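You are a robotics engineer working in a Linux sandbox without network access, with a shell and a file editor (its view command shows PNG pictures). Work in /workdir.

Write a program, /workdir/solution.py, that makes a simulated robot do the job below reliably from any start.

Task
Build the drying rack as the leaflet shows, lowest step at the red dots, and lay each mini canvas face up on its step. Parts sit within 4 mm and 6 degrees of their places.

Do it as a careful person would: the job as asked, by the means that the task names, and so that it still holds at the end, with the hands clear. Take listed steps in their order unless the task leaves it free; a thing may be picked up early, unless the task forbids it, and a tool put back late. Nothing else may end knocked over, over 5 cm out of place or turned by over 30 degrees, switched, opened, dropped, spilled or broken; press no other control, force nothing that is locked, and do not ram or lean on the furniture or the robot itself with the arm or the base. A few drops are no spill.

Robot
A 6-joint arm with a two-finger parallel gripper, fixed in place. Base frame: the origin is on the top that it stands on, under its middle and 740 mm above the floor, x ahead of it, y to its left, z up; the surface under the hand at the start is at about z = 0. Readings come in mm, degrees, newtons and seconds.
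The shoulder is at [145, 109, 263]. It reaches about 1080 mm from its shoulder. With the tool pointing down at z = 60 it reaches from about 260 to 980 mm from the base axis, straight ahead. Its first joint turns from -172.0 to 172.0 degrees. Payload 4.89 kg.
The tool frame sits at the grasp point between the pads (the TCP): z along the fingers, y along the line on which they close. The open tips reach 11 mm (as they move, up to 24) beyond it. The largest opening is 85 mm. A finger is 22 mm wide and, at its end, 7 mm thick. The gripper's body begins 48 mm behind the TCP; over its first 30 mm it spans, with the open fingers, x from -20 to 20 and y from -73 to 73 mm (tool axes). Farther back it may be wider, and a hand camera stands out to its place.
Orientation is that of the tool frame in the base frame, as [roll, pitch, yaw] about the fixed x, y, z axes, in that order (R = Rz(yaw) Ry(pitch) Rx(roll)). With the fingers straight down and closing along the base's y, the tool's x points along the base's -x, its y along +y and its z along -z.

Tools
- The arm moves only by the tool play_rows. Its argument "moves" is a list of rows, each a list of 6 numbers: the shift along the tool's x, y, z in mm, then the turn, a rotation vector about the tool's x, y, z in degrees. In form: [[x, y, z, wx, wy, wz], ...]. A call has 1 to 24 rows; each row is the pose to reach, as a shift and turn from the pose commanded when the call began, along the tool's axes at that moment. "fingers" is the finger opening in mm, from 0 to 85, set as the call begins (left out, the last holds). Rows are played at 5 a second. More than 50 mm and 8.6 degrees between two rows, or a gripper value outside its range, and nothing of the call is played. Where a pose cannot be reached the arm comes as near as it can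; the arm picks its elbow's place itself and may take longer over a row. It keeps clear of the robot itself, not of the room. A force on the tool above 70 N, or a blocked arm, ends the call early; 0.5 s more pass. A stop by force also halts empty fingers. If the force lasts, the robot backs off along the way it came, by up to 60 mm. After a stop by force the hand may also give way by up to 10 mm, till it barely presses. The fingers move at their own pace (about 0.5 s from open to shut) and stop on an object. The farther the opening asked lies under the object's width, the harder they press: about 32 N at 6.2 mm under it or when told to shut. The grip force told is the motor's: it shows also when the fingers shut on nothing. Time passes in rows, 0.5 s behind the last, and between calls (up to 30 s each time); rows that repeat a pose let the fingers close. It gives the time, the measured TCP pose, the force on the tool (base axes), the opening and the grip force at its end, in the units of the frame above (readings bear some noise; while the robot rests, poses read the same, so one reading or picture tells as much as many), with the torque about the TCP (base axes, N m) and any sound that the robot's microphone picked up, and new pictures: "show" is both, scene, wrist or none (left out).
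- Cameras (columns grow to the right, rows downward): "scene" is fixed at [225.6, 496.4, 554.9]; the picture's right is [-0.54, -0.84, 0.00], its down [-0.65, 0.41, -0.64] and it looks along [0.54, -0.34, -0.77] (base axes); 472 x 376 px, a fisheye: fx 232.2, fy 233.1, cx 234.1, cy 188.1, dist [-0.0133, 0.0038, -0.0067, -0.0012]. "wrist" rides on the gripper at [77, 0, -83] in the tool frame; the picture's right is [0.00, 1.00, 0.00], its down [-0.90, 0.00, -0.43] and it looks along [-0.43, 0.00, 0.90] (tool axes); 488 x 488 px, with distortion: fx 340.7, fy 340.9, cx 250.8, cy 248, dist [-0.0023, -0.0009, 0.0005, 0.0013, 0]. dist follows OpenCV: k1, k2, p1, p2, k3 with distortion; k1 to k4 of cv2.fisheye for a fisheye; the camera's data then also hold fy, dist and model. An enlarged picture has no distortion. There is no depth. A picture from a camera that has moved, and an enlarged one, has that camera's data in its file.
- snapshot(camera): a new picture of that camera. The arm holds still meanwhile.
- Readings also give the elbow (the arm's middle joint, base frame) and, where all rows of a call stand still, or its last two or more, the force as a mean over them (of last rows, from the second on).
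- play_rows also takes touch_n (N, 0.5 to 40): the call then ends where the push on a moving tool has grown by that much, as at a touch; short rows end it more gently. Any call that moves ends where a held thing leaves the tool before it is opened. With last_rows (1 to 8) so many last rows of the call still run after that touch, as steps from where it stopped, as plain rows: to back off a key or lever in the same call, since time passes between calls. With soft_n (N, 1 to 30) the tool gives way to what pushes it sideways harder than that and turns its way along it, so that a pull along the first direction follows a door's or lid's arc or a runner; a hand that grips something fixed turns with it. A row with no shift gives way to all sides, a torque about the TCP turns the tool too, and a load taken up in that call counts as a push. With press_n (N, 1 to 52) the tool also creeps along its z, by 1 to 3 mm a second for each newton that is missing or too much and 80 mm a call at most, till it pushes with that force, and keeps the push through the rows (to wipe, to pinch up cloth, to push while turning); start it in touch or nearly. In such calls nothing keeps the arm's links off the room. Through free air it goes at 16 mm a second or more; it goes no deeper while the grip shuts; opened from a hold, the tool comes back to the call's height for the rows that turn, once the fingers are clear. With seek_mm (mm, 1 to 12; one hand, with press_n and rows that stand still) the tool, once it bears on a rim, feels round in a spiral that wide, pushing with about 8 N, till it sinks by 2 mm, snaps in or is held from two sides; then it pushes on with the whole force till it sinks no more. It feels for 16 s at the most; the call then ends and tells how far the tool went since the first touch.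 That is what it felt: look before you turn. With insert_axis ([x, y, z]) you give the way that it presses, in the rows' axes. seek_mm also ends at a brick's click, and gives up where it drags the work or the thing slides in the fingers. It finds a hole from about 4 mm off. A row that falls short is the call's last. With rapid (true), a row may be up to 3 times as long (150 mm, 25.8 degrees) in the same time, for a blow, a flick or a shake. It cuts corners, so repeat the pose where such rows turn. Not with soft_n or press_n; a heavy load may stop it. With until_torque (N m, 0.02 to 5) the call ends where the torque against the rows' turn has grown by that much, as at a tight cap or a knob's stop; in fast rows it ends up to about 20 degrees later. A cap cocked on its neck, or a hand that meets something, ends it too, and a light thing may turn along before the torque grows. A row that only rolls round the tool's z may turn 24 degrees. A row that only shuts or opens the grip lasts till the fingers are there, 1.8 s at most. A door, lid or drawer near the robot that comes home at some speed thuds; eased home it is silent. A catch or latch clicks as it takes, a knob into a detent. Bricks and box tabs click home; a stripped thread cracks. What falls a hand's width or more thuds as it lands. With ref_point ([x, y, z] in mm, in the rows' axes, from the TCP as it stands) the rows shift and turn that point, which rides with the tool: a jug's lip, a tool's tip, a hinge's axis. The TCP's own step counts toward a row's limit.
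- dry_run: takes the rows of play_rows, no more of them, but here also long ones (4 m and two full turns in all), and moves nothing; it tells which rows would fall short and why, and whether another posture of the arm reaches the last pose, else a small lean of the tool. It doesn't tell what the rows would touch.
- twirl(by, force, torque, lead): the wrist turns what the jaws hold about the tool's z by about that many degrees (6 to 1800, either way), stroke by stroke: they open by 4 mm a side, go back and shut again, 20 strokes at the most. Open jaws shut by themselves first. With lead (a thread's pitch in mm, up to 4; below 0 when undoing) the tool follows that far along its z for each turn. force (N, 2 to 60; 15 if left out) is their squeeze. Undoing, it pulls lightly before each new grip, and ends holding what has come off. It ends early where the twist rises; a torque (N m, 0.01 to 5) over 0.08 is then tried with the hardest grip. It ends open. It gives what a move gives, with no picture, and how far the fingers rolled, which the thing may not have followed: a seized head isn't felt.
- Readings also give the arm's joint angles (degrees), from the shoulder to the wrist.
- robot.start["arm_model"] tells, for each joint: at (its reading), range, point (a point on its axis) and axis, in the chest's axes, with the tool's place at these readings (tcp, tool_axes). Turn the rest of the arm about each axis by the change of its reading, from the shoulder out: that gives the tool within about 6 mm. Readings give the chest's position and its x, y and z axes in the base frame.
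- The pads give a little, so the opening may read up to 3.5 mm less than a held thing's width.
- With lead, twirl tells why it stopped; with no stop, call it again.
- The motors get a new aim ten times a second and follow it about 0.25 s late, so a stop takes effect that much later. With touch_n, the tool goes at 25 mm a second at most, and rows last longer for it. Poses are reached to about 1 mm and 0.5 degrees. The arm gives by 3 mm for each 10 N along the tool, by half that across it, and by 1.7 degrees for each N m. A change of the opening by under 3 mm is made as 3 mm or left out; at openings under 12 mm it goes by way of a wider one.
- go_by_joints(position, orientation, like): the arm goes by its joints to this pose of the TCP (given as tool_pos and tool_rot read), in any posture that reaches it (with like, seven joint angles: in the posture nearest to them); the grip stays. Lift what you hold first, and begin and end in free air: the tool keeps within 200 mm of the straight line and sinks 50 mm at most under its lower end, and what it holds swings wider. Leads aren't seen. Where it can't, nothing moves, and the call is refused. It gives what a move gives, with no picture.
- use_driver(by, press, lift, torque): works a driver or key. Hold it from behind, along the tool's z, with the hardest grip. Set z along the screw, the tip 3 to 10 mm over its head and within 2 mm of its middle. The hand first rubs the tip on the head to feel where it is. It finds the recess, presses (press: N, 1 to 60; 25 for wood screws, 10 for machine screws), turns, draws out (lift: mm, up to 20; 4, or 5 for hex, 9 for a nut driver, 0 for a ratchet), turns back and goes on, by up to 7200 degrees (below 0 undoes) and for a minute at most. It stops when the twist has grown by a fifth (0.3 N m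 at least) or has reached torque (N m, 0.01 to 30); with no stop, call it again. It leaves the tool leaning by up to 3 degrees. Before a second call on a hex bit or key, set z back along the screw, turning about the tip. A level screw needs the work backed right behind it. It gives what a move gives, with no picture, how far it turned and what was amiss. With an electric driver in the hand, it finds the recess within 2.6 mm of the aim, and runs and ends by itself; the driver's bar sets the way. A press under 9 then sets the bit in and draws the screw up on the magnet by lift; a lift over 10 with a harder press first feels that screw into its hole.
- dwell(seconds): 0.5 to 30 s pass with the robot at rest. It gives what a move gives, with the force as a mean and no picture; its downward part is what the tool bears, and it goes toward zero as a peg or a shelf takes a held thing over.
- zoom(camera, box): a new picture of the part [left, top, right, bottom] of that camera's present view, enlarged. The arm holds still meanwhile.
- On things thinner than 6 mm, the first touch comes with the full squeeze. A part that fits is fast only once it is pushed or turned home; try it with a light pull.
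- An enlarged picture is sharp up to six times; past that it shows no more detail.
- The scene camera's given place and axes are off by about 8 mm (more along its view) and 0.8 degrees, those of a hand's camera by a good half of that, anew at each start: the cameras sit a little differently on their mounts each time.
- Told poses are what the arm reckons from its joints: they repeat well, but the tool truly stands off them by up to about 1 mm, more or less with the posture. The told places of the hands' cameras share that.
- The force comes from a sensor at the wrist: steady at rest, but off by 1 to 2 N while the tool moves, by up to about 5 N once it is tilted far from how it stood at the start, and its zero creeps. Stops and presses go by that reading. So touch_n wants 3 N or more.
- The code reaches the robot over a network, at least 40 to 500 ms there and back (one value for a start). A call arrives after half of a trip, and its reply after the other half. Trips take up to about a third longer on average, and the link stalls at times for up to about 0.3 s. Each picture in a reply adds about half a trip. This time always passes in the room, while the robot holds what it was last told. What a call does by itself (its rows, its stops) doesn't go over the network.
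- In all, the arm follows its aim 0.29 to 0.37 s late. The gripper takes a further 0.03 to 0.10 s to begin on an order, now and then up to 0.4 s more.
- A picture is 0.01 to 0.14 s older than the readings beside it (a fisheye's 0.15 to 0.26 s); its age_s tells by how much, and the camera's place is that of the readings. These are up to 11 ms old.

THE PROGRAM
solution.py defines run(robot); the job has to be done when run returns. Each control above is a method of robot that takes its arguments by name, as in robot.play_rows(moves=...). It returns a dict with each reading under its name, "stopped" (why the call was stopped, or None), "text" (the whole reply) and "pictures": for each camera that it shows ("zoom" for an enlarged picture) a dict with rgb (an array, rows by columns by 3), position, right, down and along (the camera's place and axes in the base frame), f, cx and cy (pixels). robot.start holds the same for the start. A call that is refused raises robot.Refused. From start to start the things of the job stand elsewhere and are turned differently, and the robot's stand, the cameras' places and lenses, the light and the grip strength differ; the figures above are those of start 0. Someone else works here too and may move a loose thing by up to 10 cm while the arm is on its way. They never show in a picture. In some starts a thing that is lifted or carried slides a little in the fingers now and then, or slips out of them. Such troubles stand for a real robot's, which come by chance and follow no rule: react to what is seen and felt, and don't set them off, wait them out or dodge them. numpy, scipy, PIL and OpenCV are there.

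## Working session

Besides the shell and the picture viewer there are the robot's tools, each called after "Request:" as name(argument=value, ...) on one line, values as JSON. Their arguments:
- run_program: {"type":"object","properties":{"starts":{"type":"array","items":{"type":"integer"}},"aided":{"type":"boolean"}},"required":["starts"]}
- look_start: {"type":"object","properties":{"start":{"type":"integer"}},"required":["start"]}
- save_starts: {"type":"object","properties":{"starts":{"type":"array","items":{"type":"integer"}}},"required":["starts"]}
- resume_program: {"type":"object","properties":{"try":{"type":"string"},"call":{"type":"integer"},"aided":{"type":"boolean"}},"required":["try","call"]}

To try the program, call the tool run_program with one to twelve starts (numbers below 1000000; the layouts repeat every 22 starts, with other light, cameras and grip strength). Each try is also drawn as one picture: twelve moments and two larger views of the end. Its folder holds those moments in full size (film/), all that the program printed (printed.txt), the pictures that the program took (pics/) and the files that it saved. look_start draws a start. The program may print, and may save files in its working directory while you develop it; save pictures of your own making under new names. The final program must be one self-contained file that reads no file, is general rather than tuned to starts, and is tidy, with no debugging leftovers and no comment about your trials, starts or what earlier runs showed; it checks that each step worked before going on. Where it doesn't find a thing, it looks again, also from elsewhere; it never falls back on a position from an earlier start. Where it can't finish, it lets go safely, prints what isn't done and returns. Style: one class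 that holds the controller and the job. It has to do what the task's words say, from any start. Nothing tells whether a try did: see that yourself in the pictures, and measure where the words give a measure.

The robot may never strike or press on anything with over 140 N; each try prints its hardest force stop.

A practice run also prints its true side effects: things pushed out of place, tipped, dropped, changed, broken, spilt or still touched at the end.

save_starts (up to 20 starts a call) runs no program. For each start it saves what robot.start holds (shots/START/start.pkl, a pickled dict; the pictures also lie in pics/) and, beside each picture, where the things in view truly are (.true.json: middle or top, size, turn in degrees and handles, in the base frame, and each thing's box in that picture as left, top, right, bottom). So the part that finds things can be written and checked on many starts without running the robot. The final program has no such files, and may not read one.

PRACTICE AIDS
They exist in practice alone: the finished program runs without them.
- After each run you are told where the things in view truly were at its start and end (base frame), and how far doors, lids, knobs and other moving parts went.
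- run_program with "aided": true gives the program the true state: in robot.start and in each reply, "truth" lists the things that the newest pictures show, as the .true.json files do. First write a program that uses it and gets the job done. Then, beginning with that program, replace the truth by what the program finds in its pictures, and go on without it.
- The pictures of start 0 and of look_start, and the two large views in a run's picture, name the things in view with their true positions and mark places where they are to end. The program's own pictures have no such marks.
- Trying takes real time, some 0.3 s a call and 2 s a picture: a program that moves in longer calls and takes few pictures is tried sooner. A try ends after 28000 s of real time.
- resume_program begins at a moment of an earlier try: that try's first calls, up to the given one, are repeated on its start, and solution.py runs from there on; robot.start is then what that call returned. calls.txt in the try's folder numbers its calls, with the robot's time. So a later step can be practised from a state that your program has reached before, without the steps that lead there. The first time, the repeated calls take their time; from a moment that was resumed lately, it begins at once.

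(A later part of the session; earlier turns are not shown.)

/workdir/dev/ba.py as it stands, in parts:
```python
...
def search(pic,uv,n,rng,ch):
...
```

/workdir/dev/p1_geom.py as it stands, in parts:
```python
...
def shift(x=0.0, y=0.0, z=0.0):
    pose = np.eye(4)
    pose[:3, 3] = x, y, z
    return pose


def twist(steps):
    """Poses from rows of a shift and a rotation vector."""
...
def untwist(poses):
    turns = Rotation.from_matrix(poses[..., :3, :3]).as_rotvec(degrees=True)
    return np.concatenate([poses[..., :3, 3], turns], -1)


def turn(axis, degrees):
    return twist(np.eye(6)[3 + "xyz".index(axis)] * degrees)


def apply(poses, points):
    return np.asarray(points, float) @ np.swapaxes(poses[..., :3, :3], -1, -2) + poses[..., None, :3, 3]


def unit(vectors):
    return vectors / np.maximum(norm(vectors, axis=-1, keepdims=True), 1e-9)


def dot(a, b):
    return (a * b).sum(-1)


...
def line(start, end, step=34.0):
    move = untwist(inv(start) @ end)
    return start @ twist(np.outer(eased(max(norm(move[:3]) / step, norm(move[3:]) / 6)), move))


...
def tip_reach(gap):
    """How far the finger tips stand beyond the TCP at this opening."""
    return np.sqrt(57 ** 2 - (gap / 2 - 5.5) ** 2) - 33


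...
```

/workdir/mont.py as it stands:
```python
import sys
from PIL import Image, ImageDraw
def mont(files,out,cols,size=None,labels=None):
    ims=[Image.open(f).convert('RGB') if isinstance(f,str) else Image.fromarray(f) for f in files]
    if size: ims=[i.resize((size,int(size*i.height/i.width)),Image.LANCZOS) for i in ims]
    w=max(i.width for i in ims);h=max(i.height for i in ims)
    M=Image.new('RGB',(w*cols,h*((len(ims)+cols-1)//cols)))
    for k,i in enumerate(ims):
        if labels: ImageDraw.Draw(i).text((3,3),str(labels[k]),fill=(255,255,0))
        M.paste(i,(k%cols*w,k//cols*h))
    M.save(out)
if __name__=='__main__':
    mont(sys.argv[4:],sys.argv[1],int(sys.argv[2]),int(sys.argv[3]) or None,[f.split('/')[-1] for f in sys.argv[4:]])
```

View /workdir/pics/m.png

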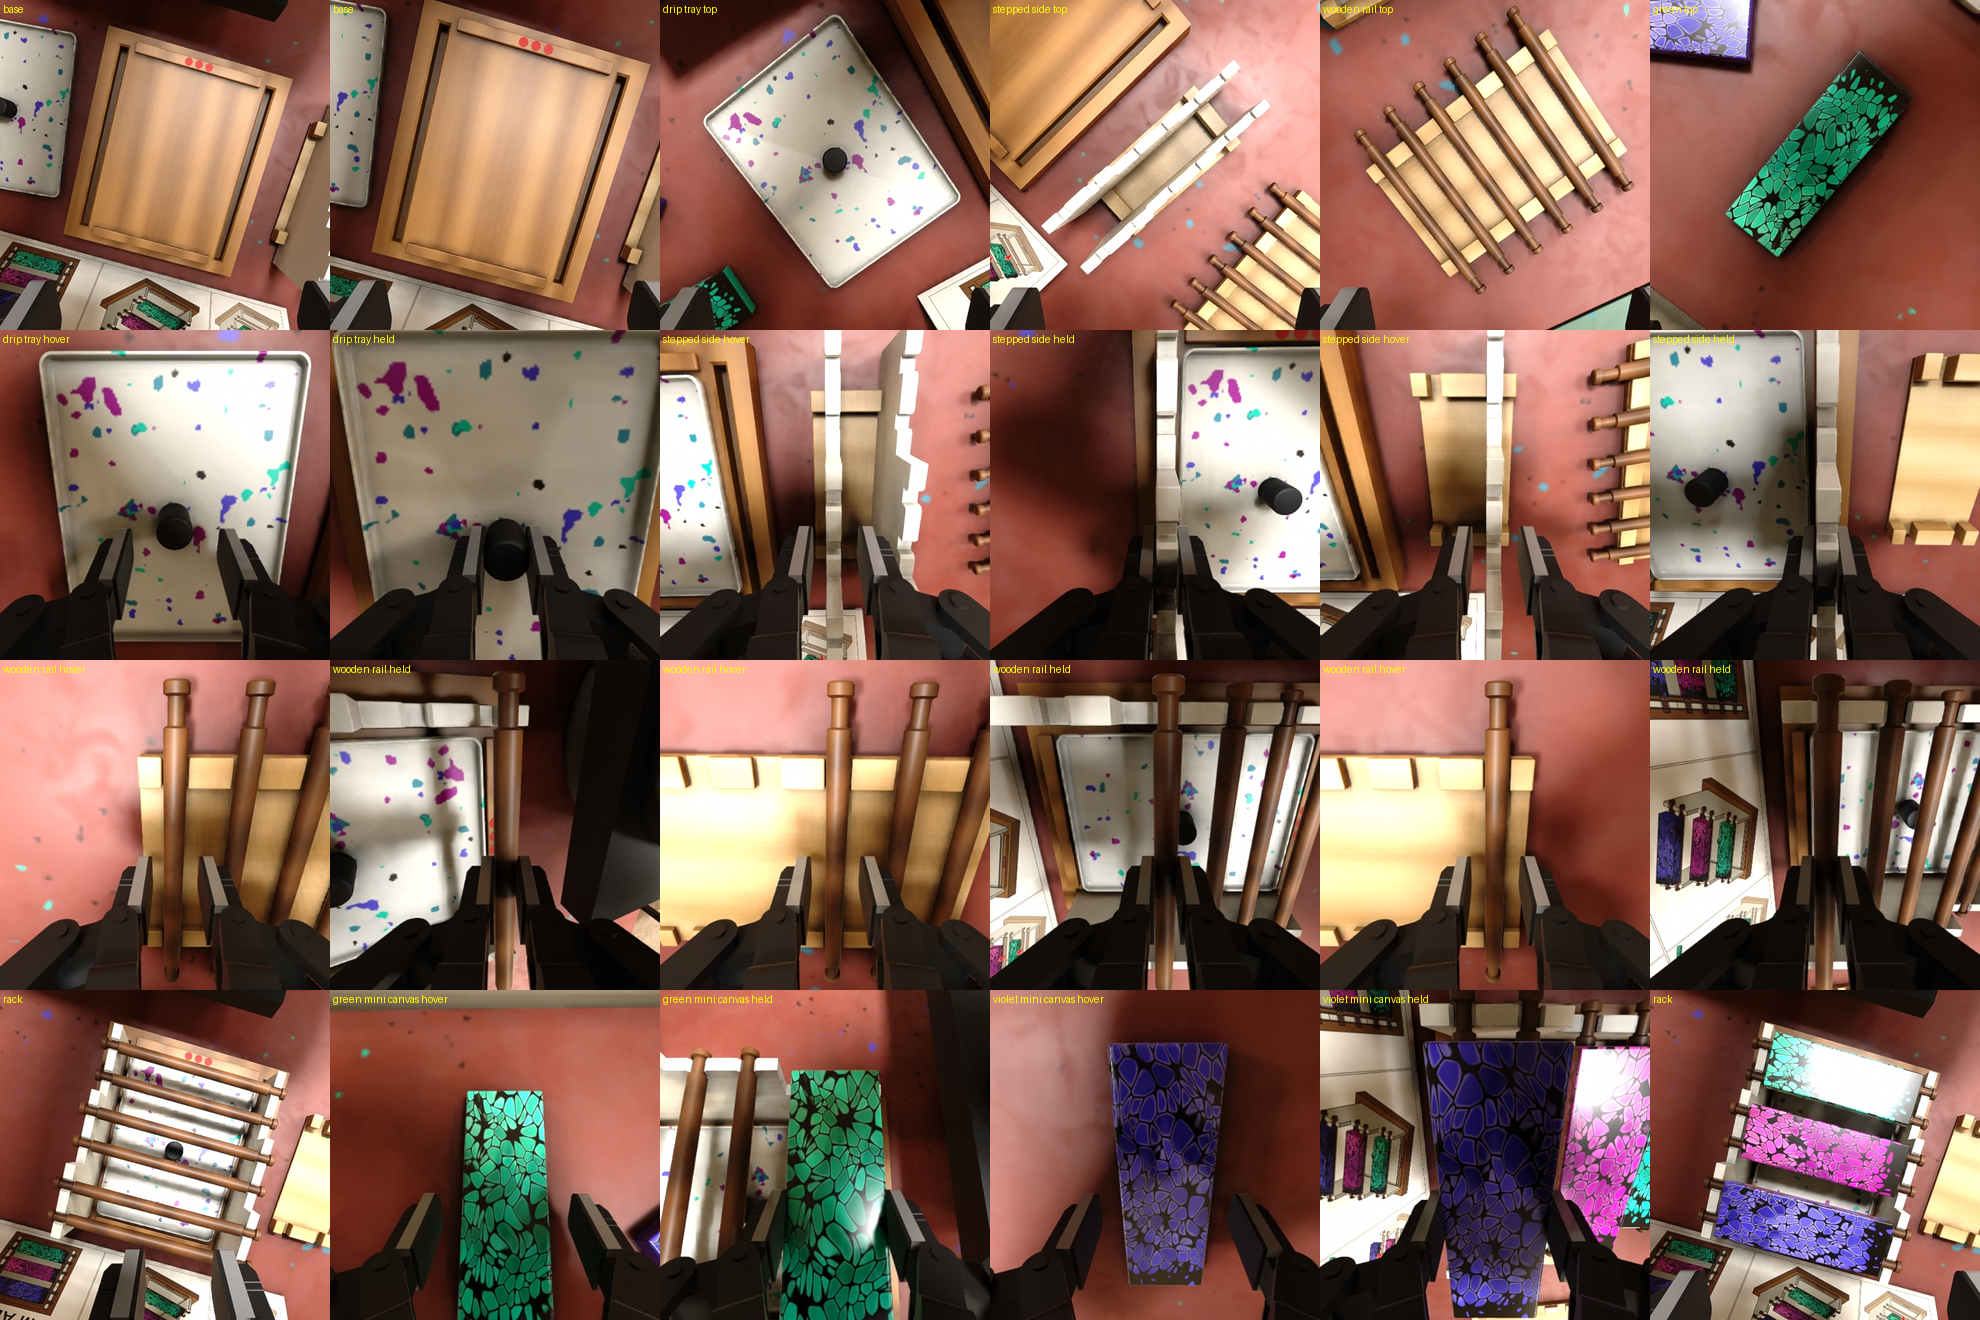

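```bash
cd /workdir && cat dev/ba.py | head -70; python3 - <<'E'
import pickle
from mont import mont
import numpy as np, cv2
P=pickle.load(open('runs/012_start13/pics.pkl','rb'))
print({k:(v if k!='rgb' else v.shape) for k,v in P[0][1].items()}); print({k:(v if k!='rgb' else v.shape) for k,v in P[6][1].items()})
print([t for t in P[0][4] if 'tray' in t['name']])
S=pickle.load(open('shots/13/start.pkl','rb')); print(S['arm_model'], S.keys())
c=[]
for i,b in ((26,(200,0,330,130)),(27,(200,0,330,130)),(23,(170,0,370,200)),(20,(40,10,200,170)),(11,(40,120,160,240))):
    c.append(cv2.resize(P[i][1]['rgb'][b[1]:b[3],b[0]:b[2]],(380,380),interpolation=cv2.INTER_CUBIC))
mont(c,'pics/m.png',5)
E
```

```text
import numpy as np, pickle, cv2
from scipy.spatial.transform import Rotation as Rot
from scipy.optimize import least_squares
from scipy.ndimage import map_coordinates, gaussian_filter1d
def cam(pic,c):
    R=np.array([pic['right'],pic['down'],pic['along']]).T
    u,_,v=np.linalg.svd(R);R=u@v
    return R@Rot.from_rotvec(c[3:6],degrees=True).as_matrix(), np.array(pic['position'])+R@c[:3]
def proj(pic,c,P):
    R,t=cam(pic,c);Q=(P-t)@R;x=Q[...,0]/Q[...,2];y=Q[...,1]/Q[...,2]
    if len(c)>6: x=x*(1+c[6]/100);y=y*(1+c[6]/100)
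    if 'dist' in pic:
        k1,k2,p1,p2,k3=pic['dist'];r=x*x+y*y;g=1+k1*r+k2*r*r
        x,y=x*g+2*p1*x*y+p2*(r+2*x*x),y*g+p1*(r+2*y*y)+2*p2*x*y
    return np.stack([pic['f']*x+pic['cx'],pic.get('fy',pic['f'])*y+pic['cy']],-1)
def rect(pic,c,o,a,b,w,h,s):
    X,Y=np.meshgrid(np.arange(w)/s,np.arange(h)/s)
    P=np.array(o)+X[...,None]*np.array(a)+Y[...,None]*np.array(b)
    uv=proj(pic,c,P).astype(np.float32)
    return cv2.remap(pic['rgb'],uv[...,0],uv[...,1],cv2.INTER_CUBIC)
def search(pic,uv,n,rng,ch):
    s=np.arange(-rng,rng+.01,.5)
    pts=uv[:,None]+s[None,:,None]*n[:,None]
    tg=np.stack([-n[:,1],n[:,0]],1)
    pr=sum(map_coordinates(ch,[(pts+k*tg[:,None])[...,1],(pts+k*tg[:,None])[...,0]],order=1,cval=np.nan) for k in(-2,-1,0,1,2))/5
    g=-gaussian_filter1d(pr,2,axis=1,order=1)
    g=np.nan_to_num(g);i=np.clip(g.argmax(1),1,len(s)-2);k=np.arange(len(i))
    a,b,d=g[k,i-1],g[k,i],g[k,i+1]
    return s[i]+.5*np.clip(.5*(a-d)/(a-2*b+d-1e-9),-1,1),b
if __name__=='__main__':
    L=pickle.load(open('runs/004_start0/log.pkl','rb'))
    pics=[L[i][1] for i in (1,3,5,7,9,11,12,13,14,15)]
    def world(x,P): return Rot.from_euler('z',x[9],degrees=True).apply(P)+[x[7],x[8],x[10]]
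    x=np.r_[np.zeros(7),310,67,0,29]
    C=np.array([[-125,-110,0],[125,-110,0],[125,110,0],[-125,110,0.]])
    for rng in (14,8,4,3):
        obs=[]
        for pic in pics:
            im=cv2.GaussianBlur(pic['rgb'].astype(float),(0,0),.7);ch=np.log(im[...,1]+8)
            for k in range(4):
                A,B=C[k],C[(k+1)%4];d=(B-A)/np.linalg.norm(B-A);out=np.array([d[1],-d[0],0])
                if (cam(pic,x[:7])[1]-world(x,A))@out>-2: continue
                P=A+(B-A)*np.linspace(.03,.97,40)[:,None]
                uv=proj(pic,x[:7],world(x,P));t=proj(pic,x[:7],world(x,P+d))-uv;t/=np.linalg.norm(t,axis=1)[:,None]
                n=np.stack([t[:,1],-t[:,0]],1);o=proj(pic,x[:7],world(x,P+out))-uv;n*=np.sign((n*o).sum(1))[:,None]
                s,g=search(pic,uv,n,rng*pic['f']/500,ch);ok=g>.02
                if ok.sum()>3: obs.append((pic,P[ok],(uv+s[:,None]*n)[ok],n[ok]))
        f=lambda x:np.concatenate([((proj(p,x[:7],world(x,P))-u)*n).sum(1)*500/p['f'] for p,P,u,n in obs]+[x[6:7]*W])
        for W in (100,0.01)[:1+(rng==3)]:
            r=least_squares(f,x,loss='cauchy',f_scale=max(.3,rng/8));x=r.x
            print(rng,np.round(x,2),np.median(abs(r.fun)))
            if W==100: x0=x.copy()
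    for p,P,u,n in obs: print(round(p['f']),len(P),np.round(np.median(((proj(p,x[:7],world(x,P))-u)*n).sum(1)*300/p['f']),2),end=' | ')
    np.save('dev/cal0.npy',x0)
{'position': array([ 237.8, -271.9,  685.3]), 'right': array([ 0.8383, -0.543 , -0.0483]), 'down': array([-0.4815, -0.779 ,  0.4015]), 'along': array([-0.2557, -0.3134, -0.9146]), 'f': 340.7, 'cx': 250.8, 'cy': 248.0, 'fy': 340.9, 'dist': array([-0.0023, -0.0009,  0.0005,  0.0013,  0.    ]), 'model': 'radial', 'age_s': 0.038, 'rgb': (488, 488, 3)}
{'position': array([311.7,  67.9, 429.1]), 'right': array([-0.2587,  0.9659,  0.0011]), 'down': array([0.9507, 0.2544, 0.1776]), 'along': array([ 0.1713,  0.047 , -0.9841]), 'f': 473.6, 'cx': 252.8, 'cy': 325.1, 'age_s': 0.033, 'rgb': (488, 488, 3)}
[{'name': 'drip tray', 'centre': [304.0, -149.0, 15.0], 'size': [152.0, 200.0, 30.0], 'yaw': -85.0, 'tilt': 0, 'foot_top_z': [0.0, 30.0]}]
{'at': [48.61, 5.48, 0.0, 98.26, 103.73, 90.02, 48.6], 'range': [[-170.0, 170.0], [-95.0, 112.0], [0.0, 0.0], [2.0, 164.0], [-66.0, 273.0], [-170.0, 170.0], [-175.0, 175.0]], 'point': [[60.0, 0.0, 0.0], [-43.5, 91.3, 0.0], [-43.5, 91.3, 0.0], [81.6, 35.1, 423.1], [333.4, 320.7, 330.0], [238.1, 404.7, 330.0], [304.2, 479.7, 230.0]], 'axis': [[0.0, 0.0, 1.0], [-0.7502, 0.6612, 0.0], [0.0, 0.0, 0.0], [-0.7502, 0.6612, 0.0], [0.7502, -0.6612, 0.0], [-0.6612, -0.7502, 0.0001], [0.0002, -0.0003, -1.0]], 'slides': [False, False, False, False, False, False, False], 'tcp': [304.3, 479.6, 87.9], 'tool_axes': [[-1.0, -0.0001, -0.0002], [-0.0001, 1.0, -0.0003], [0.0002, -0.0003, -1.0]]} dict_keys(['stopped', 'text', 'time', 'tool_pos', 'tool_rot', 'ft_force', 'torque', 'finger_gap', 'grip_force', 'joint angles', 'elbow', 'chest position', 'chest axes', 'pictures', 'arm_model'])
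```

View /workdir/pics/m.png

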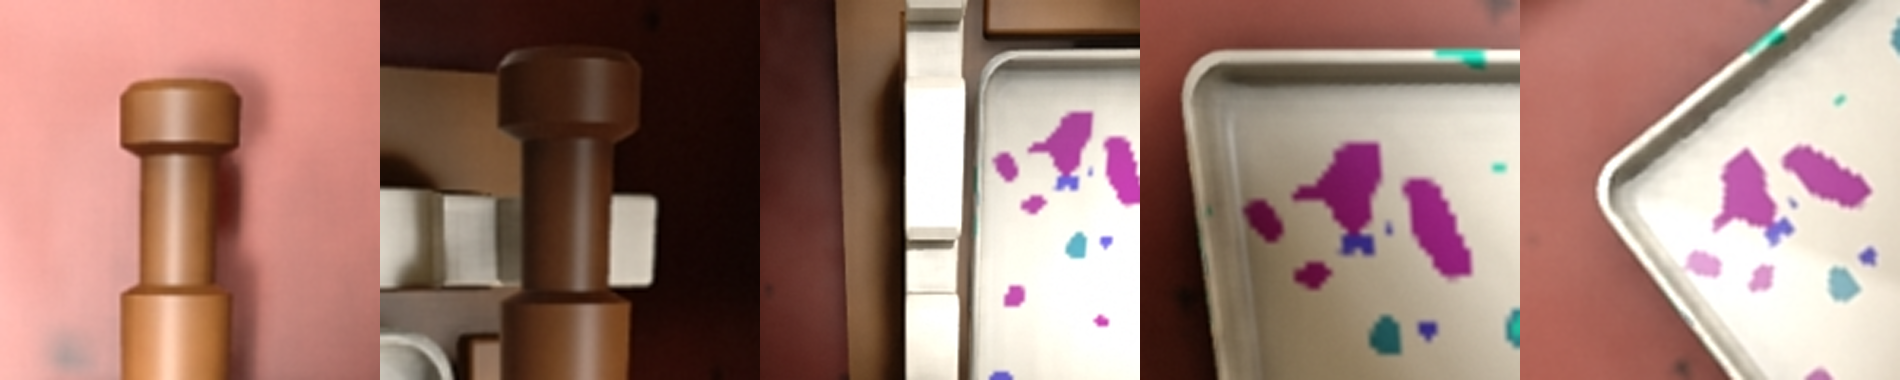

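```bash
cd /workdir && cat > dev/p2_parts.py <<'E'


# ---------------------------------------------------------------- the parts

def pieces(corners, length=12.0, closed=True):
    """A chain of corners cut into short straight pieces."""
    corners = np.array(corners, float)
    cut = []
    for a, b in list(zip(corners, np.roll(corners, -1, 0)))[:None if closed else -1]:
        stops = np.linspace(a, b, int(np.ceil(norm(b - a) / length)) + 1)
        cut += zip(stops, stops[1:])
    return cut


def rectangle(x0, x1, y0, y1, z, length=12.0):
    return pieces([(x0, y0, z), (x1, y0, z), (x1, y1, z), (x0, y1, z)], length)


def ring(radius, z, count=14):
    angles = np.linspace(0, 2 * np.pi, count, endpoint=False)
    return pieces([(radius * np.cos(a), radius * np.sin(a), z) for a in angles])


def base_edges(_eye):
    return rectangle(-125, 125, -110, 110, BASE_TOP, 16)


def tray_edges(_eye):
    edges = 2 * ring(10, 30)
    for sign, z in product((-1, 1), (0, TRAY_RIM)):
        edges += pieces([(-92, 76 * sign, z), (92, 76 * sign, z)], 16, False)
        edges += pieces([(100 * sign, -68, z), (100 * sign, 68, z)], 16, False)
    return edges


def side_edges(_eye):
    top = []
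    for middle, height in STEPS:
        top.append((middle - 36, height))
        for x in (middle - 16, middle + 16):
            top += [(x - 6.1, height), (x - 4.6, height - 8), (x + 4.6, height - 8), (x + 6.1, height)]
        top.append((middle + 36, height))
    edges = [((x, -4.5, z), (x, 4.5, z)) for x, z in top]
    for y in (-4.5, 4.5):
        edges += [piece for piece in pieces([(x, y, z) for x, z in [(-108, 0), *top, (108, 0)]], 16)
                  if norm(piece[1] - piece[0]) > 8]
    return edges


def rail_edges(eye):
    """Outlines and shoulders of a rail, which depend on where it is seen from."""
    facing, distance = np.arctan2(eye[2], eye[1]), max(norm(eye[1:]), 7)

    def around(x, radius, share):
        angle = facing + share * np.arccos(radius / distance)
        return x, radius * np.cos(angle), radius * np.sin(angle)

    edges = []
    for end, share in product((-1, 1), (-1, 1)):
        for x0, x1, radius, length in ((0, 72, 6, 12), (72, 81, 6, 5), (83, 93, 4, 4), (95, 99, 6, 4)):
            edges += pieces([around(end * x, radius, share) for x in (x0, x1)], length, False)
        for x, radius in RAIL_RINGS:
            edges += pieces([around(end * x, radius, share * k) for k in (0, 0.35, 0.7)], closed=False)
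    return edges


def canvas_edges(_eye):
    edges = rectangle(-76, 76, -25.5, 25.5, 8.5, 13) + rectangle(-76, 76, -25.5, 25.5, -8.5, 18)
    return edges + [((x, y, -8.5), (x, y, 8.5)) for x, y in product((-76, 76), (-25.5, 25.5))]


BASE_TOP, GROOVE_FLOOR, TRAY_RIM = 29, 13, 8
RAIL_RINGS = ((81, 6), (95, 6), (99, 6))
STEPS = ((-72, 68), (0, 98), (72, 128))
BASE = SimpleNamespace(edges=base_edges, boxes=[(-125, 125, -110, 110, 0, BASE_TOP)])
TRAY = SimpleNamespace(edges=tray_edges, boxes=[(-100, 100, -76, 76, 0, TRAY_RIM), (-8, 8, -8, 8, 0, 30)])
SIDE = SimpleNamespace(edges=side_edges, boxes=[(x - 36, 108, -4.5, 4.5, 0, z - 8) for x, z in STEPS])
RAIL = SimpleNamespace(edges=rail_edges, boxes=[(-100, 100, -3.5, 3.5, -3.5, 3.5)])
CANVAS = SimpleNamespace(edges=canvas_edges, boxes=[(-76, 76, -25.5, 25.5, -8.5, 8.5)])
E
cat > dev/p3_vision.py <<'E'


# ---------------------------------------------------------------- pictures

def camera_pose(picture):
    pose = shift(*picture["position"])
    axes = np.array([picture["right"], picture["down"], picture["along"]]).T
    pose[:3, :3] = Rotation.from_matrix(axes).as_matrix()
    return pose


def make_view(picture, tool, mount, gap):
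    """A picture of the hand's camera with its lens, its place and the pixels that the fingers leave free."""
    view = SimpleNamespace(
        rgb=np.asarray(picture["rgb"], np.float32), tool=tool, camera=tool @ mount, dist=picture.get("dist"),
        focal=np.array([picture["f"], picture.get("fy", picture["f"])]),
        centre=np.array([picture["cx"], picture["cy"]]))
    free = np.zeros(view.rgb.shape[:2], np.uint8)
    free[2:-2, 2:-2] = 1
    half, tip = gap / 2, tip_reach(gap)
    pad = [(12.5, half - 0.5, tip + 2), (12.5, half + 10, tip + 2), (12.5, half - 0.5, tip - 40)]
    link = [(15, half + 3, tip - 30), (15, half + 24, tip - 30), (21, 0, -48), (21, 70, -55), (15, half + 45, tip - 48)]
    for corners, side in product((pad + link[:2], link), (-1, 1)):
        corners = np.concatenate([np.multiply(corners, [x, side, 1]) for x in (-1, 1)])
        pixels = project(view, apply(tool, corners))
        cv2.fillConvexPoly(free, cv2.convexHull(pixels.astype(np.int32)), 0)
    view.free = free.astype(np.float32)
    return view


def project(view, points):
    local = (points - view.camera[:3, 3]) @ view.camera[:3, :3]
    x, y = (np.clip(local[..., k] / np.maximum(local[..., 2], 1), -3, 3) for k in (0, 1))
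    if view.dist is not None:
        k1, k2, p1, p2 = view.dist[:4]
        square = np.minimum(x * x + y * y, 2)
        gain = 1 + k1 * square + k2 * square ** 2
        x, y = (x * gain + 2 * p1 * x * y + p2 * (square + 2 * x * x),
                y * gain + 2 * p2 * x * y + p1 * (square + 2 * y * y))
    return np.where(local[..., 2:] > 1, np.stack([x, y], -1) * view.focal + view.centre, -1e4)


def sample(image, pixels):
    """An image's values at any array of pixel places; zero outside it."""
    flat = pixels.reshape(-1, 2).astype(np.float32)
    grid = np.resize(flat, (len(flat) // 1024 + 1, 1024, 2))
    values = cv2.remap(image, grid, None, cv2.INTER_LINEAR)
    return values.reshape((-1,) + image.shape[2:])[:len(flat)].reshape(pixels.shape[:-1] + image.shape[2:])


def hidden(points, eye, solids):
    """Which points lie behind one of the solids, each a pose and a box."""
    covered = np.zeros(len(points), bool)
    for pose, box in solids:
        start, ends = apply(inv(pose), [eye]), apply(inv(pose), points)
        ray = ends - start + 1e-9
        low, high = (np.add(box[0::2], 0.3) - start) / ray, (np.add(box[1::2], -0.3) - start) / ray
        covered |= np.maximum(np.minimum(low, high).max(1), 0) < np.minimum(np.maximum(low, high).min(1), 1)
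    return covered


# ---------------------------------------------------------------- fitting a shape's edges to pictures

def probe(view, shape, pose, frame, spread, solids):
    """For each visible piece of a shape's edges: how it moves across itself in the picture when
    the shape moves in the given frame, and the offsets and strengths of the colour steps near it."""
    eye = view.camera[:3, 3]
    local = np.array(shape.edges(apply(inv(pose), [eye])[0]), float)
    middles = apply(pose, local.mean(1))
    ends, pixels = project(view, apply(pose, local)), project(view, middles)
    along = ends[:, 1] - ends[:, 0]
    seen = (sample(view.free, pixels) > 0.9) & (norm(along, axis=1) > 1.5)
    seen &= ~hidden(middles, eye, [*solids, *((pose, box) for box in shape.boxes)])
    local, middles, pixels, along = local[seen], middles[seen], pixels[seen], along[seen]
    normals = unit(along[:, ::-1] * [1, -1])
    nudged = apply(frame @ twist(0.05 * np.eye(6)) @ inv(frame), middles)
    slopes = dot(project(view, nudged) - pixels, normals).T / 0.05
    reach = int(np.clip(np.max(norm(slopes * spread, axis=1), initial=0) + 7, 8, 70))
    across = np.arange(-reach, reach + 0.1, 0.5)
    places = (pixels[:, None, None] + across[:, None, None] * normals[:, None, None]
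              + np.linspace(-0.42, 0.42, 9)[:, None] * along[:, None, None])
    profile = sample(view.rgb, places).mean(2)
    steps = norm(gaussian_filter1d(profile, 1.5, axis=1, order=1), axis=-1)
    steps /= gaussian_filter1d(profile.mean(-1), 8, axis=1) + 30
    before, here, after = steps[:, :-2], steps[:, 1:-1], steps[:, 2:]
    peaks = (here > before) & (here >= after) & (sample(view.free, places[:, 1:-1, 4]) > 0.9)
    strengths = np.where(peaks, here / (here + 0.04), 0)
    offsets = across[1:-1] + 0.25 * np.clip((after - before) / np.maximum(2 * here - before - after, 1e-9), -1, 1)
    best = np.argsort(-strengths, axis=1)[:, :10]
    return SimpleNamespace(points=local.mean(1), pixels=pixels, normals=normals, slopes=slopes,
                           offsets=np.take_along_axis(offsets, best, 1),
                           strengths=np.take_along_axis(strengths, best, 1))


def match(found, moved, width):
    """The offset of the step that best explains each piece, and how well it does."""
    agreement = found.strengths * np.exp(-0.5 * ((found.offsets - moved[:, None]) / width) ** 2)
    return np.take_along_axis(found.offsets, agreement.argmax(1)[:, None], 1)[:, 0], agreement.max(1)


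def best_step(found, spread, pull, random):
    """The motion within the spread that lays most pieces on colour steps, by a narrowing random search."""
    grid = np.arange(-72, 72.1, 0.5)
    rows = np.arange(len(found.slopes))
    steps = np.vstack([np.zeros(6), random.uniform(-1, 1, (4000, 6)) * spread])
    scale = np.maximum(np.sqrt((found.slopes ** 2).mean(0)), 1e-3)
    widest = np.clip(np.max(scale * spread) / 7, 1.2, 5)
    for width in np.geomspace(widest, 0.9, 5):
        table = (found.strengths[:, None] * np.exp(
            -0.5 * ((found.offsets[:, None] - grid[:, None]) / width) ** 2)).max(-1)
        cells = np.clip(np.rint((steps @ found.slopes.T + 72) * 2), 0, len(grid) - 1).astype(int)
        scores = table[rows, cells].mean(1) - pull(steps)
        leaders = steps[np.argsort(-scores)[:40]]
        jitter = random.normal(size=(30, 40, 6)) * np.minimum(0.6 * width / scale, 0.3 * spread)
        steps = np.vstack([leaders, (leaders + jitter).reshape(-1, 6)])
    return leaders[0]


def fit(views, shape, guess, spread, solids=(), frame=None):
    """The pose near a guess at which a shape's edges lie on those in the views, and the share that do.
    The spread tells how far it may be from the guess along and about the axes of the frame."""
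    frame = guess if frame is None else frame
    spread = np.maximum(spread, 1e-3)
    random, total, pose = np.random.default_rng(0), np.zeros(6), guess
    for share in (1, 0.35, 0, 0):
        probes = [probe(view, shape, pose, frame @ twist(total), share * spread, solids) for view in views]
        found = SimpleNamespace(**{key: np.concatenate([vars(one)[key] for one in probes]) for key in vars(probes[0])})
        if len(found.slopes) < 8:
            return guess, 0.0
        step = np.zeros(6)
        if share:
            step = best_step(found, share * spread, lambda steps: 0.02 * (((total + steps) / spread) ** 2).sum(1), random)
        for _ in range(5):
            offsets, weights = match(found, found.slopes @ step, 0.9)
            weighted = found.slopes.T * weights
            step = np.linalg.solve(weighted @ found.slopes + np.diag(4 / spread ** 2),
                                   weighted @ offsets - 4 * total / spread ** 2)
        total = untwist(twist(total) @ twist(step))
        pose = frame @ twist(total) @ inv(frame) @ guess
    return pose, match(found, found.slopes @ step, 0.9)[1].mean()


def calibrate(views, mount, rack):
    """The camera's true place on the hand and the rack's pose, from views of the base out of several postures."""
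    poses = [fit([view], BASE, rack, (16, 16, 8, 0.5, 0.5, 4))[0] for view in views]
    values = np.zeros(12)
    expected = np.array([6, 6, 6, 0.6, 0.6, 0.6, 20, 20, 3, 0.05, 0.05, 5])

    def misses(values, probes):
        for view in views:
            view.camera = view.tool @ mount @ twist(values[:6])
        pose = rack @ twist(values[6:])
        return np.concatenate([weights * (dot(project(view, apply(pose, found.points)) - found.pixels, found.normals) - offsets)
                               for view, (found, offsets, weights) in zip(views, probes)])

    for _ in range(3):
        probes = [probe(view, BASE, pose, pose, 0, ()) for view, pose in zip(views, poses)]
        probes = [(found, *match(found, np.zeros(len(found.slopes)), 1.2)) for found in probes]
        values = least_squares(lambda v: np.r_[misses(v, probes), 0.3 * v / expected], values,
                               loss="soft_l1", f_scale=0.3).x
        poses = [rack @ twist(values[6:])] * len(views)
    misses(values, probes)
    return mount @ twist(values[:6]), poses[0], np.mean([weights.mean() for _, _, weights in probes])
E
sed -i 's/^from scipy.spatial.transform/from scipy.optimize import least_squares\nfrom scipy.spatial.transform/' dev/p1_geom.py
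cat > dev/data.py <<'E'
import sys,glob,pickle,os,time
sys.path.insert(0,'/workdir'); from mont import mont
exec(''.join(open(f'/workdir/dev/{n}.py').read() for n in ('p1_geom','p2_parts','p3_vision')))
np.set_printoptions(precision=2,suppress=True,linewidth=200)
RUNS={int(d.split('start')[1]):d for d in sorted(glob.glob('/workdir/runs/01[12]_start*'))}
def load(st,cal=True):
    P=pickle.load(open(RUNS[st]+'/pics.pkl','rb')); L=pickle.load(open(RUNS[st]+'/log.pkl','rb'))
    rack0=[l[2] for l in L if l[:2]==('plan','rack')][0]
    mount=inv(P[0][2])@camera_pose(P[0][1]); rack=rack0
    if cal: mount,rack=pickle.load(open(f'/workdir/dev/cal/{st}.pkl','rb'))
    V=[]
    for tag,p,tool,gap,tr in P:
        v=make_view(p,tool,mount,gap); v.tag=tag; v.truth=tr; v.gap=gap; V.append(v)
    return V,mount,rack,rack0
def truth(v,name):
    out=[]
    for t in v.truth:
        if name in t['name']:
            c,y=t['centre'],t['yaw']
            if 'rail' in name: T=shift(*c)@turn('z',y)
            elif 'canvas' in name: T=shift(*c)@turn('z',y+180)
            else: T=shift(c[0],c[1],t['foot_top_z'][0])@turn('z',y+90)
            out.append(T)
    return out
def draw(v,items,k=2,solids=()):
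    im=cv2.resize((v.rgb*(.5+.5*v.free[...,None])+(1-v.free[...,None])*[0,0,60]).clip(0,255).astype(np.uint8),None,fx=k,fy=k,interpolation=cv2.INTER_CUBIC)
    for shape,pose,col in items:
        e=apply(pose,np.array(shape.edges(apply(inv(pose),[v.camera[:3,3]])[0]),float))
        ok=~hidden(e.mean(1),v.camera[:3,3],[*solids,*((pose,b) for b in shape.boxes)])
        for a,b in (project(v,e[ok])+.5)*k-.5:
            if min(a.min(),b.min())>-900: cv2.line(im,tuple((16*(a*.8+b*.2)).astype(int)),tuple((16*(b*.8+a*.2)).astype(int)),col,1,cv2.LINE_AA,4)
    return im
E
mkdir -p dev/cal; cat > dev/t_cal.py <<'E'
exec(open('/workdir/dev/data.py').read())
for st in RUNS:
    V,m,_,r0=load(st,False); t=time.time()
    B=[v for v in V if v.tag=='base']
    m2,r,q=calibrate(B,m,r0@twist([4,-4,0,0,0,1.5]))
    pickle.dump((m2,r),open(f'dev/cal/{st}.pkl','wb'))
    print(st,untwist(inv(m)@m2),untwist(inv(r0)@r),round(q,2),round(time.time()-t,1),np.array([untwist(inv(r)@fit([v],BASE,r,(2,2,0,0,0,1))[0])[:2] for v in B]).std(0))
E
python3 dev/t_cal.py
```

```text
10 [ 4.95  1.04  8.55  0.51 -0.23  0.74] [ 0.2   0.29 -3.1   0.04  0.03 -0.78] 0.76 0.4 [0.14 0.07]
11 [-1.2  -1.64  1.55 -0.18 -0.29  0.2 ] [ 0.54  0.04 -1.82 -0.02 -0.03 -0.11] 0.79 0.3 [0.08 0.05]
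12 [ 2.47 -5.96  5.4   0.1   0.06 -1.15] [ 0.43  0.13 -1.37 -0.   -0.08  0.93] 0.79 0.3 [0.07 0.07]
13 [-2.26  1.47  4.83  0.15  0.31 -0.55] [-0.07  0.01  0.31  0.08  0.01  0.51] 0.79 0.3 [0.21 0.06]
14 [ 0.46 -1.06 -9.18  0.17  0.44 -0.15] [-0.16  0.25  0.76  0.03  0.01  0.55] 0.81 0.3 [0.06 0.05]
15 [ 1.6   1.09  9.81  0.36 -0.07  0.09] [ 0.31 -0.01 -0.4   0.07 -0.   -0.58] 0.71 0.3 [0.12 0.09]
16 [-1.11 -6.05 -4.99  0.26 -0.14  0.75] [-0.31  0.04 -0.32 -0.02  0.01 -1.01] 0.75 0.3 [0.12 0.09]
18 [ 3.24 -6.03 -4.58 -0.24 -0.58  1.28] [-0.05 -0.59 -0.26 -0.04 -0.01 -1.42] 0.77 0.3 [0.05 0.15]
19 [-1.08  2.49  7.86  0.04  0.7  -0.57] [-0.16  0.54 -0.23  0.06  0.03 -0.1 ] 0.75 0.3 [0.09 0.03]
7 [-3.91 -3.12  2.19  0.35 -0.05 -0.58] [-0.16 -0.14 -0.51 -0.01 -0.01  0.83] 0.79 0.3 [0.1  0.12]
8 [  6.76 -28.91  25.05  -3.91  -3.64  18.23] [ -2.76   2.15 -24.47  -0.01  -0.   -18.25] 0.14 0.4 [0.48 0.49]
9 [-0.81  1.92 -1.79  0.09  0.11  0.94] [ 0.54 -0.08 -1.8   0.04  0.03 -0.07] 0.7 0.3 [0.11 0.08]
```

```bash
cd /workdir && sed -i "s/^    mount=inv(P\[0\]\[2\])/    if st==8: rack0=shift(313,125)@turn('z',45)\n    mount=inv(P[0][2])/" dev/data.py && cat > dev/t_cal.py <<'E'
exec(open('/workdir/dev/data.py').read())
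for st in RUNS:
    V,m,_,r0=load(st,False); t=time.time()
    B=[v for v in V if v.tag in('base','survey') and sample(v.free,project(v,apply(r0,np.array(base_edges(0)).mean(1)))).mean()>.7]
    m2,r,q=calibrate(B,m,r0@twist([4,-4,0,0,0,1.5]))
    pickle.dump((m2,r),open(f'dev/cal/{st}.pkl','wb'))
    print(st,len(B),untwist(inv(m)@m2),untwist(inv(r0)@r),round(q,2),np.array([untwist(inv(r)@fit([v],BASE,r,(2,2,0,0,0,1))[0])[[0,1,5]] for v in B]).std(0))
E
python3 dev/t_cal.py
```

```text
10 7 [ 4.23  1.17  7.8   0.51  0.02 -0.03] [ 0.21  0.28 -2.35  0.08  0.01  0.03] 0.76 [0.14 0.1  0.02]
11 7 [-1.59 -0.91  1.42 -0.08 -0.23  0.18] [ 0.5   0.02 -1.58  0.   -0.03 -0.08] 0.79 [0.13 0.19 0.02]
12 6 [ 2.17 -5.73  4.87  0.11 -0.1   0.09] [ 0.41  0.12 -0.83  0.   -0.05 -0.32] 0.79 [0.18 0.1  0.03]
13 6 [-2.42  1.53  4.68  0.15  0.23 -0.  ] [-0.07  0.01  0.47  0.07  0.02 -0.04] 0.79 [0.21 0.07 0.04]
14 6 [ 0.54 -1.65 -9.04  0.08  0.34  0.35] [-0.14  0.26  0.54  0.02  0.    0.04] 0.81 [0.11 0.06 0.03]
15 7 [ 1.47 -0.36  9.3   0.13  0.06 -0.46] [ 0.34  0.03 -0.15  0.04 -0.07 -0.02] 0.71 [0.33 0.07 0.02]
16 6 [-1.07 -5.96 -4.75  0.28 -0.04  0.05] [-0.31  0.03 -0.51 -0.02 -0.   -0.31] 0.74 [0.13 0.1  0.03]
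18 8 [ 2.57 -5.53 -4.98 -0.16 -0.27  0.01] [-0.08 -0.55  0.16 -0.09 -0.04 -0.12] 0.76 [0.23 0.25 0.02]
19 7 [-1.47  1.86  7.5  -0.06  0.78 -0.72] [-0.15  0.53  0.03  0.12  0.01  0.06] 0.75 [0.25 0.08 0.03]
7 7 [-4.   -3.77  1.86  0.24 -0.18  0.25] [-0.16 -0.13 -0.28  0.01 -0.01 -0.01] 0.78 [0.12 0.15 0.03]
8 7 [-1.67  1.36 -0.   -0.34 -0.18 -0.09] [ 0.05 -0.76  1.01  0.02 -0.05 -0.39] 0.75 [0.17 0.07 0.02]
9 7 [-1.5   0.65 -2.74 -0.12  0.22  0.93] [ 0.55 -0.08 -1.04  0.05 -0.02 -0.03] 0.7 [0.3  0.13 0.02]
```

```bash
cd /workdir && cat > dev/t_col.py <<'E'
exec(open('/workdir/dev/data.py').read())
rng=np.random.default_rng(0)
def patch(x,y,z,n=200): return np.c_[rng.uniform(*x,n),rng.uniform(*y,n),np.full(n,z)]
im=np.full((900,1800,3),255,np.uint8)
cols=dict(table=(255,120,120),oak=(255,160,0),pine=(200,200,0),rail=(90,40,0),tray=(120,120,120),side=(0,0,0),green=(0,200,100),magenta=(255,0,255),violet=(60,60,255),dots=(255,0,0))
for st in RUNS:
    V,m,r,r0=load(st); S={k:[] for k in cols}
    for v in V:
        if not(v.tag in('survey','base') or 'top' in v.tag): continue
        P=dict(oak=apply(r,patch((-95,95),(-70,70),29)),dots=apply(r,[(-109,y,35) for y in(-12,0,12)]*9),table=apply(r,patch((-100,100),(-114,-113),0,60)))
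        P['tray']=apply(truth(v,'tray')[0],patch((20,90),(-60,60),2))
        R=truth(v,'rail');P['rail']=np.vstack([apply(T,patch((-70,70),(-2,2),3,30)) for T in R]);P['pine']=(P['rail'][:60]+P['rail'][30:90])/2
        P['side']=np.vstack([apply(T,patch((62,82),(-2,2),128,30)) for T in truth(v,'side')[:2]])
        for n in('green','magenta','violet'): P[n]=apply(truth(v,n+' mini')[0],patch((-70,40),(-20,20),8.5))
        for k,p in P.items():
            uv=project(v,p); ok=sample(v.free,uv)>.9
            if ok.mean()>.9 and (v.tag!='survey' or k in('green','magenta','violet')): S[k].append(sample(cv2.GaussianBlur(v.rgb,(0,0),.8),uv[ok]))
    f=lambda c:np.c_[np.log((c[:,0]+6)/(c[:,1]+6)),np.log((c[:,1]+6)/(c[:,2]+6))]
    allp=np.vstack([v.rgb[:300:4,::4].reshape(-1,3) for v in V[:6]]);F=f(allp)
    red=F[(F[:,0]>.4)&(abs(F[:,1])<.35)];t=np.median(red,0)
    w=np.median(f(np.vstack(S['tray'])),0)
    print(st,'table',t,'white',w,*[f'{k} {np.median(f(np.vstack(S[k])),0)-t}' for k in('oak','pine','rail','dots') if S[k]])
    for k in S:
        if S[k]:
            c=np.vstack(S[k]);c=c[rng.permutation(len(c))[:250]];F=f(c)
            for (a,b),L in zip(F,c.mean(1)):
                cv2.circle(im,(int(520+a*200),int(450-b*200)),1,cols[k],-1)
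                cv2.circle(im,(int(1400+a*450),int(800-(b-t[1]+.3)*600)),1,cols[k],-1) if k not in('green','magenta','violet') else 0
for a in np.arange(-2,2,.5): cv2.putText(im,str(a),(int(520+a*200),890),0,.4,(0,0,0));cv2.putText(im,str(a),(5,int(450-a*200)),0,.4,(0,0,0))
for a in np.arange(-.2,1,.2): cv2.putText(im,'%.1f'%a,(int(1400+a*450),890),0,.4,(0,0,0));cv2.putText(im,'%.1f'%a,(1200,int(800-(a+.3)*600)),0,.4,(0,0,0))
mont([im],'pics/m.png',1,1500)
E
python3 dev/t_col.py
```

```text
10 table [0.68 0.21] white [0.09 0.11] oak [-0.25  0.38] pine [-0.42  0.16] rail [-0.27  0.2 ] dots [ 0.47 -0.07]
11 table [0.63 0.14] white [0.06 0.05] oak [-0.25  0.36] pine [-0.43  0.11] rail [-0.32  0.11] dots [ 0.45 -0.09]Traceback (most recent call last):
  File "/workdir/dev/t_col.py", line 14, in <module>
    for n in('green','magenta','violet'): P[n]=apply(truth(v,n+' mini')[0],patch((-70,40),(-20,20),8.5))
                                                     ~~~~~~~~~~~~~~~~~~^^^
IndexError: list index out of range
```

View /workdir/pics/m.png

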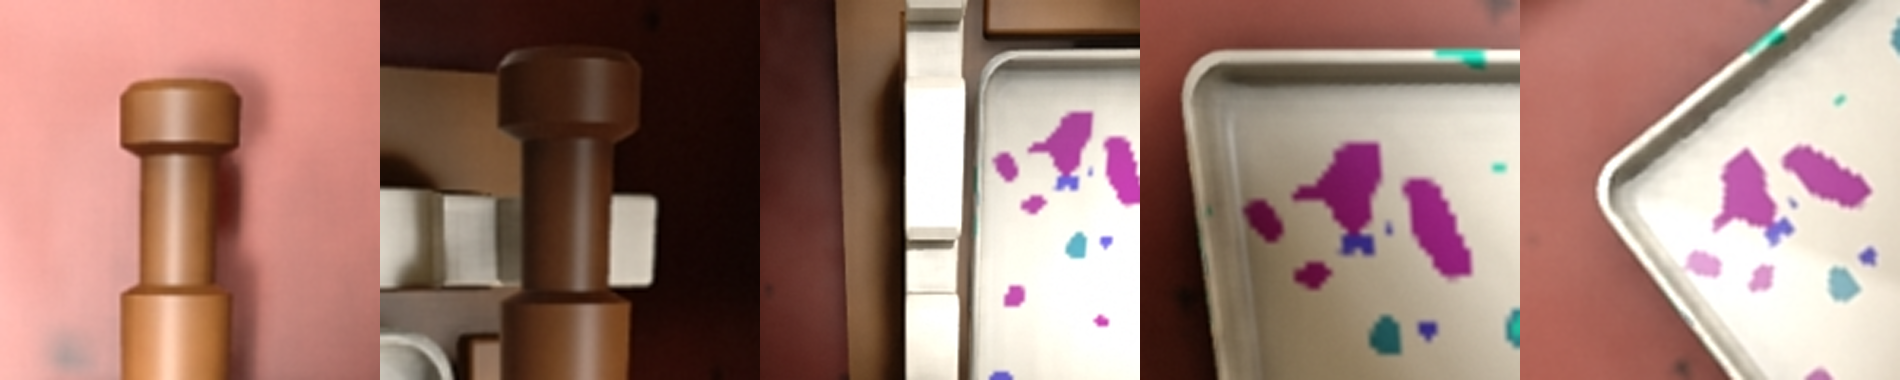

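```bash
cd /workdir && sed -i "s/for n in('green','magenta','violet'): P\[n\]=apply(truth(v,n+' mini')\[0\]/for n in [n for n in('green','magenta','violet') if truth(v,n+' mini')]: P[n]=apply(truth(v,n+' mini')[0]/; s/if not(v.tag in('survey','base') or 'top' in v.tag): continue/if not(v.tag in('survey','base') or 'top' in v.tag) or not(truth(v,'tray') and len(truth(v,'rail'))>5 and truth(v,'side')): continue/" dev/t_col.py && python3 dev/t_col.py
```

```text
10 table [0.68 0.21] white [0.09 0.11] oak [-0.25  0.38] pine [-0.42  0.16] rail [-0.27  0.2 ] dots [ 0.47 -0.07]
11 table [0.63 0.14] white [0.06 0.05] oak [-0.25  0.36] pine [-0.43  0.11] rail [-0.32  0.11] dots [ 0.45 -0.09]
12 table [0.64 0.19] white [0.05 0.07] oak [-0.34  0.16] pine [-0.5   0.05] rail [-0.34  0.09] dots [ 0.35 -0.11]
13 table [0.65 0.2 ] white [0.03 0.06] oak [-0.35  0.16] pine [-0.6   0.04] rail [-0.39  0.04] dots [ 0.35 -0.14]
14 table [0.69 0.22] white [0.11 0.13] oak [-0.35  0.19] pine [-0.51  0.06] rail [-0.38  0.08] dots [ 0.38 -0.1 ]
15 table [0.62 0.23] white [0.09 0.14] oak [-0.21  0.37] pine [-0.38  0.12] rail [-0.27  0.14] dots [ 0.48 -0.06]
16 table [0.65 0.23] white [0.07 0.11] oak [-0.29  0.23] pine [-0.43  0.09] rail [-0.29  0.13] dots [ 0.44 -0.07]
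18 table [0.61 0.17] white [0.09 0.1 ] oak [-0.13  0.47] pine [-0.35  0.21] rail [-0.21  0.22] dots [ 0.55 -0.05]
19 table [0.66 0.14] white [0.04 0.04] oak [-0.32  0.24] pine [-0.46  0.11] rail [-0.35  0.13] dots [ 0.88 -0.06]
7 table [0.6  0.14] white [0.07 0.07] oak [-0.22  0.37] pine [-0.48  0.07] rail [-0.34  0.06] dots [ 0.35 -0.09]
8 table [0.63 0.24] white [0.05 0.11] oak [-0.25  0.36] pine [-0.59  0.02] rail [-0.36  0.03] dots [ 0.47 -0.05]
9 table [0.66 0.21] white [0.08 0.1 ] oak [-0.23  0.39] pine [-0.42  0.14] rail [-0.3   0.14] dots [ 0.5  -0.06]
```

View /workdir/pics/m.png

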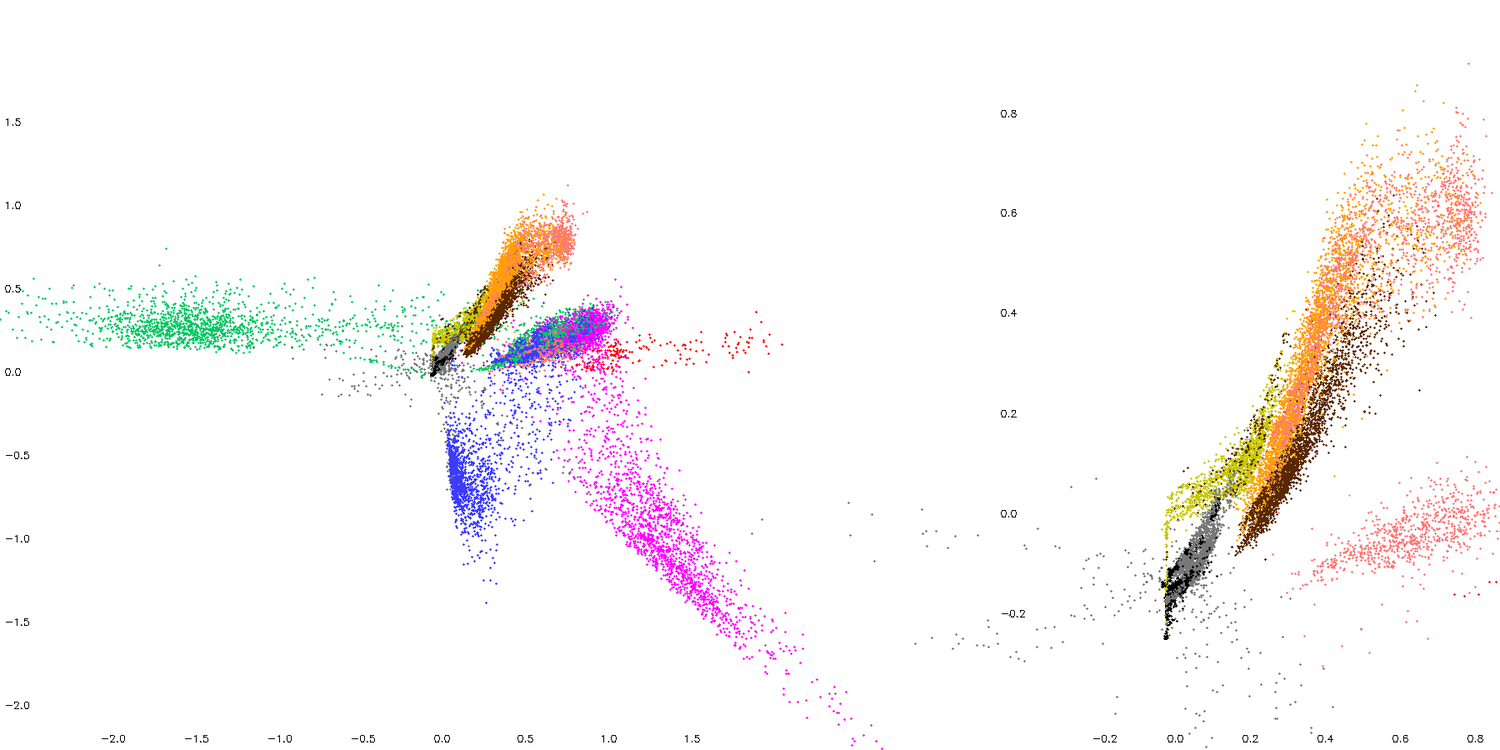

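```bash
cd /workdir && cat > dev/t_ov.py <<'E'
exec(open('/workdir/dev/data.py').read())
V,m,r,r0=load(16)
ims=[]
for v in [V[1],V[17],V[12],V[14],V[23],V[27]]:
    it=[(BASE,r,(0,255,255))]+[(s,T,(0,255,0)) for n,s in(('tray',TRAY),('side',SIDE),('rail',RAIL),('mini canvas',CANVAS)) for T in truth(v,n)]
    ims.append(draw(v,it))
print([(t['name'],t['centre'],t['yaw']) for t in V[1].truth if 'canvas' in t['name']])
mont(ims,'pics/m.png',3,640)
E
python3 dev/t_ov.py
```

```text
[('green mini canvas', [325.0, -368.0, 9.0], -90.0), ('magenta mini canvas', [502.0, -397.0, 9.0], 70.0), ('violet mini canvas', [144.0, -310.0, 9.0], -21.0)]
```

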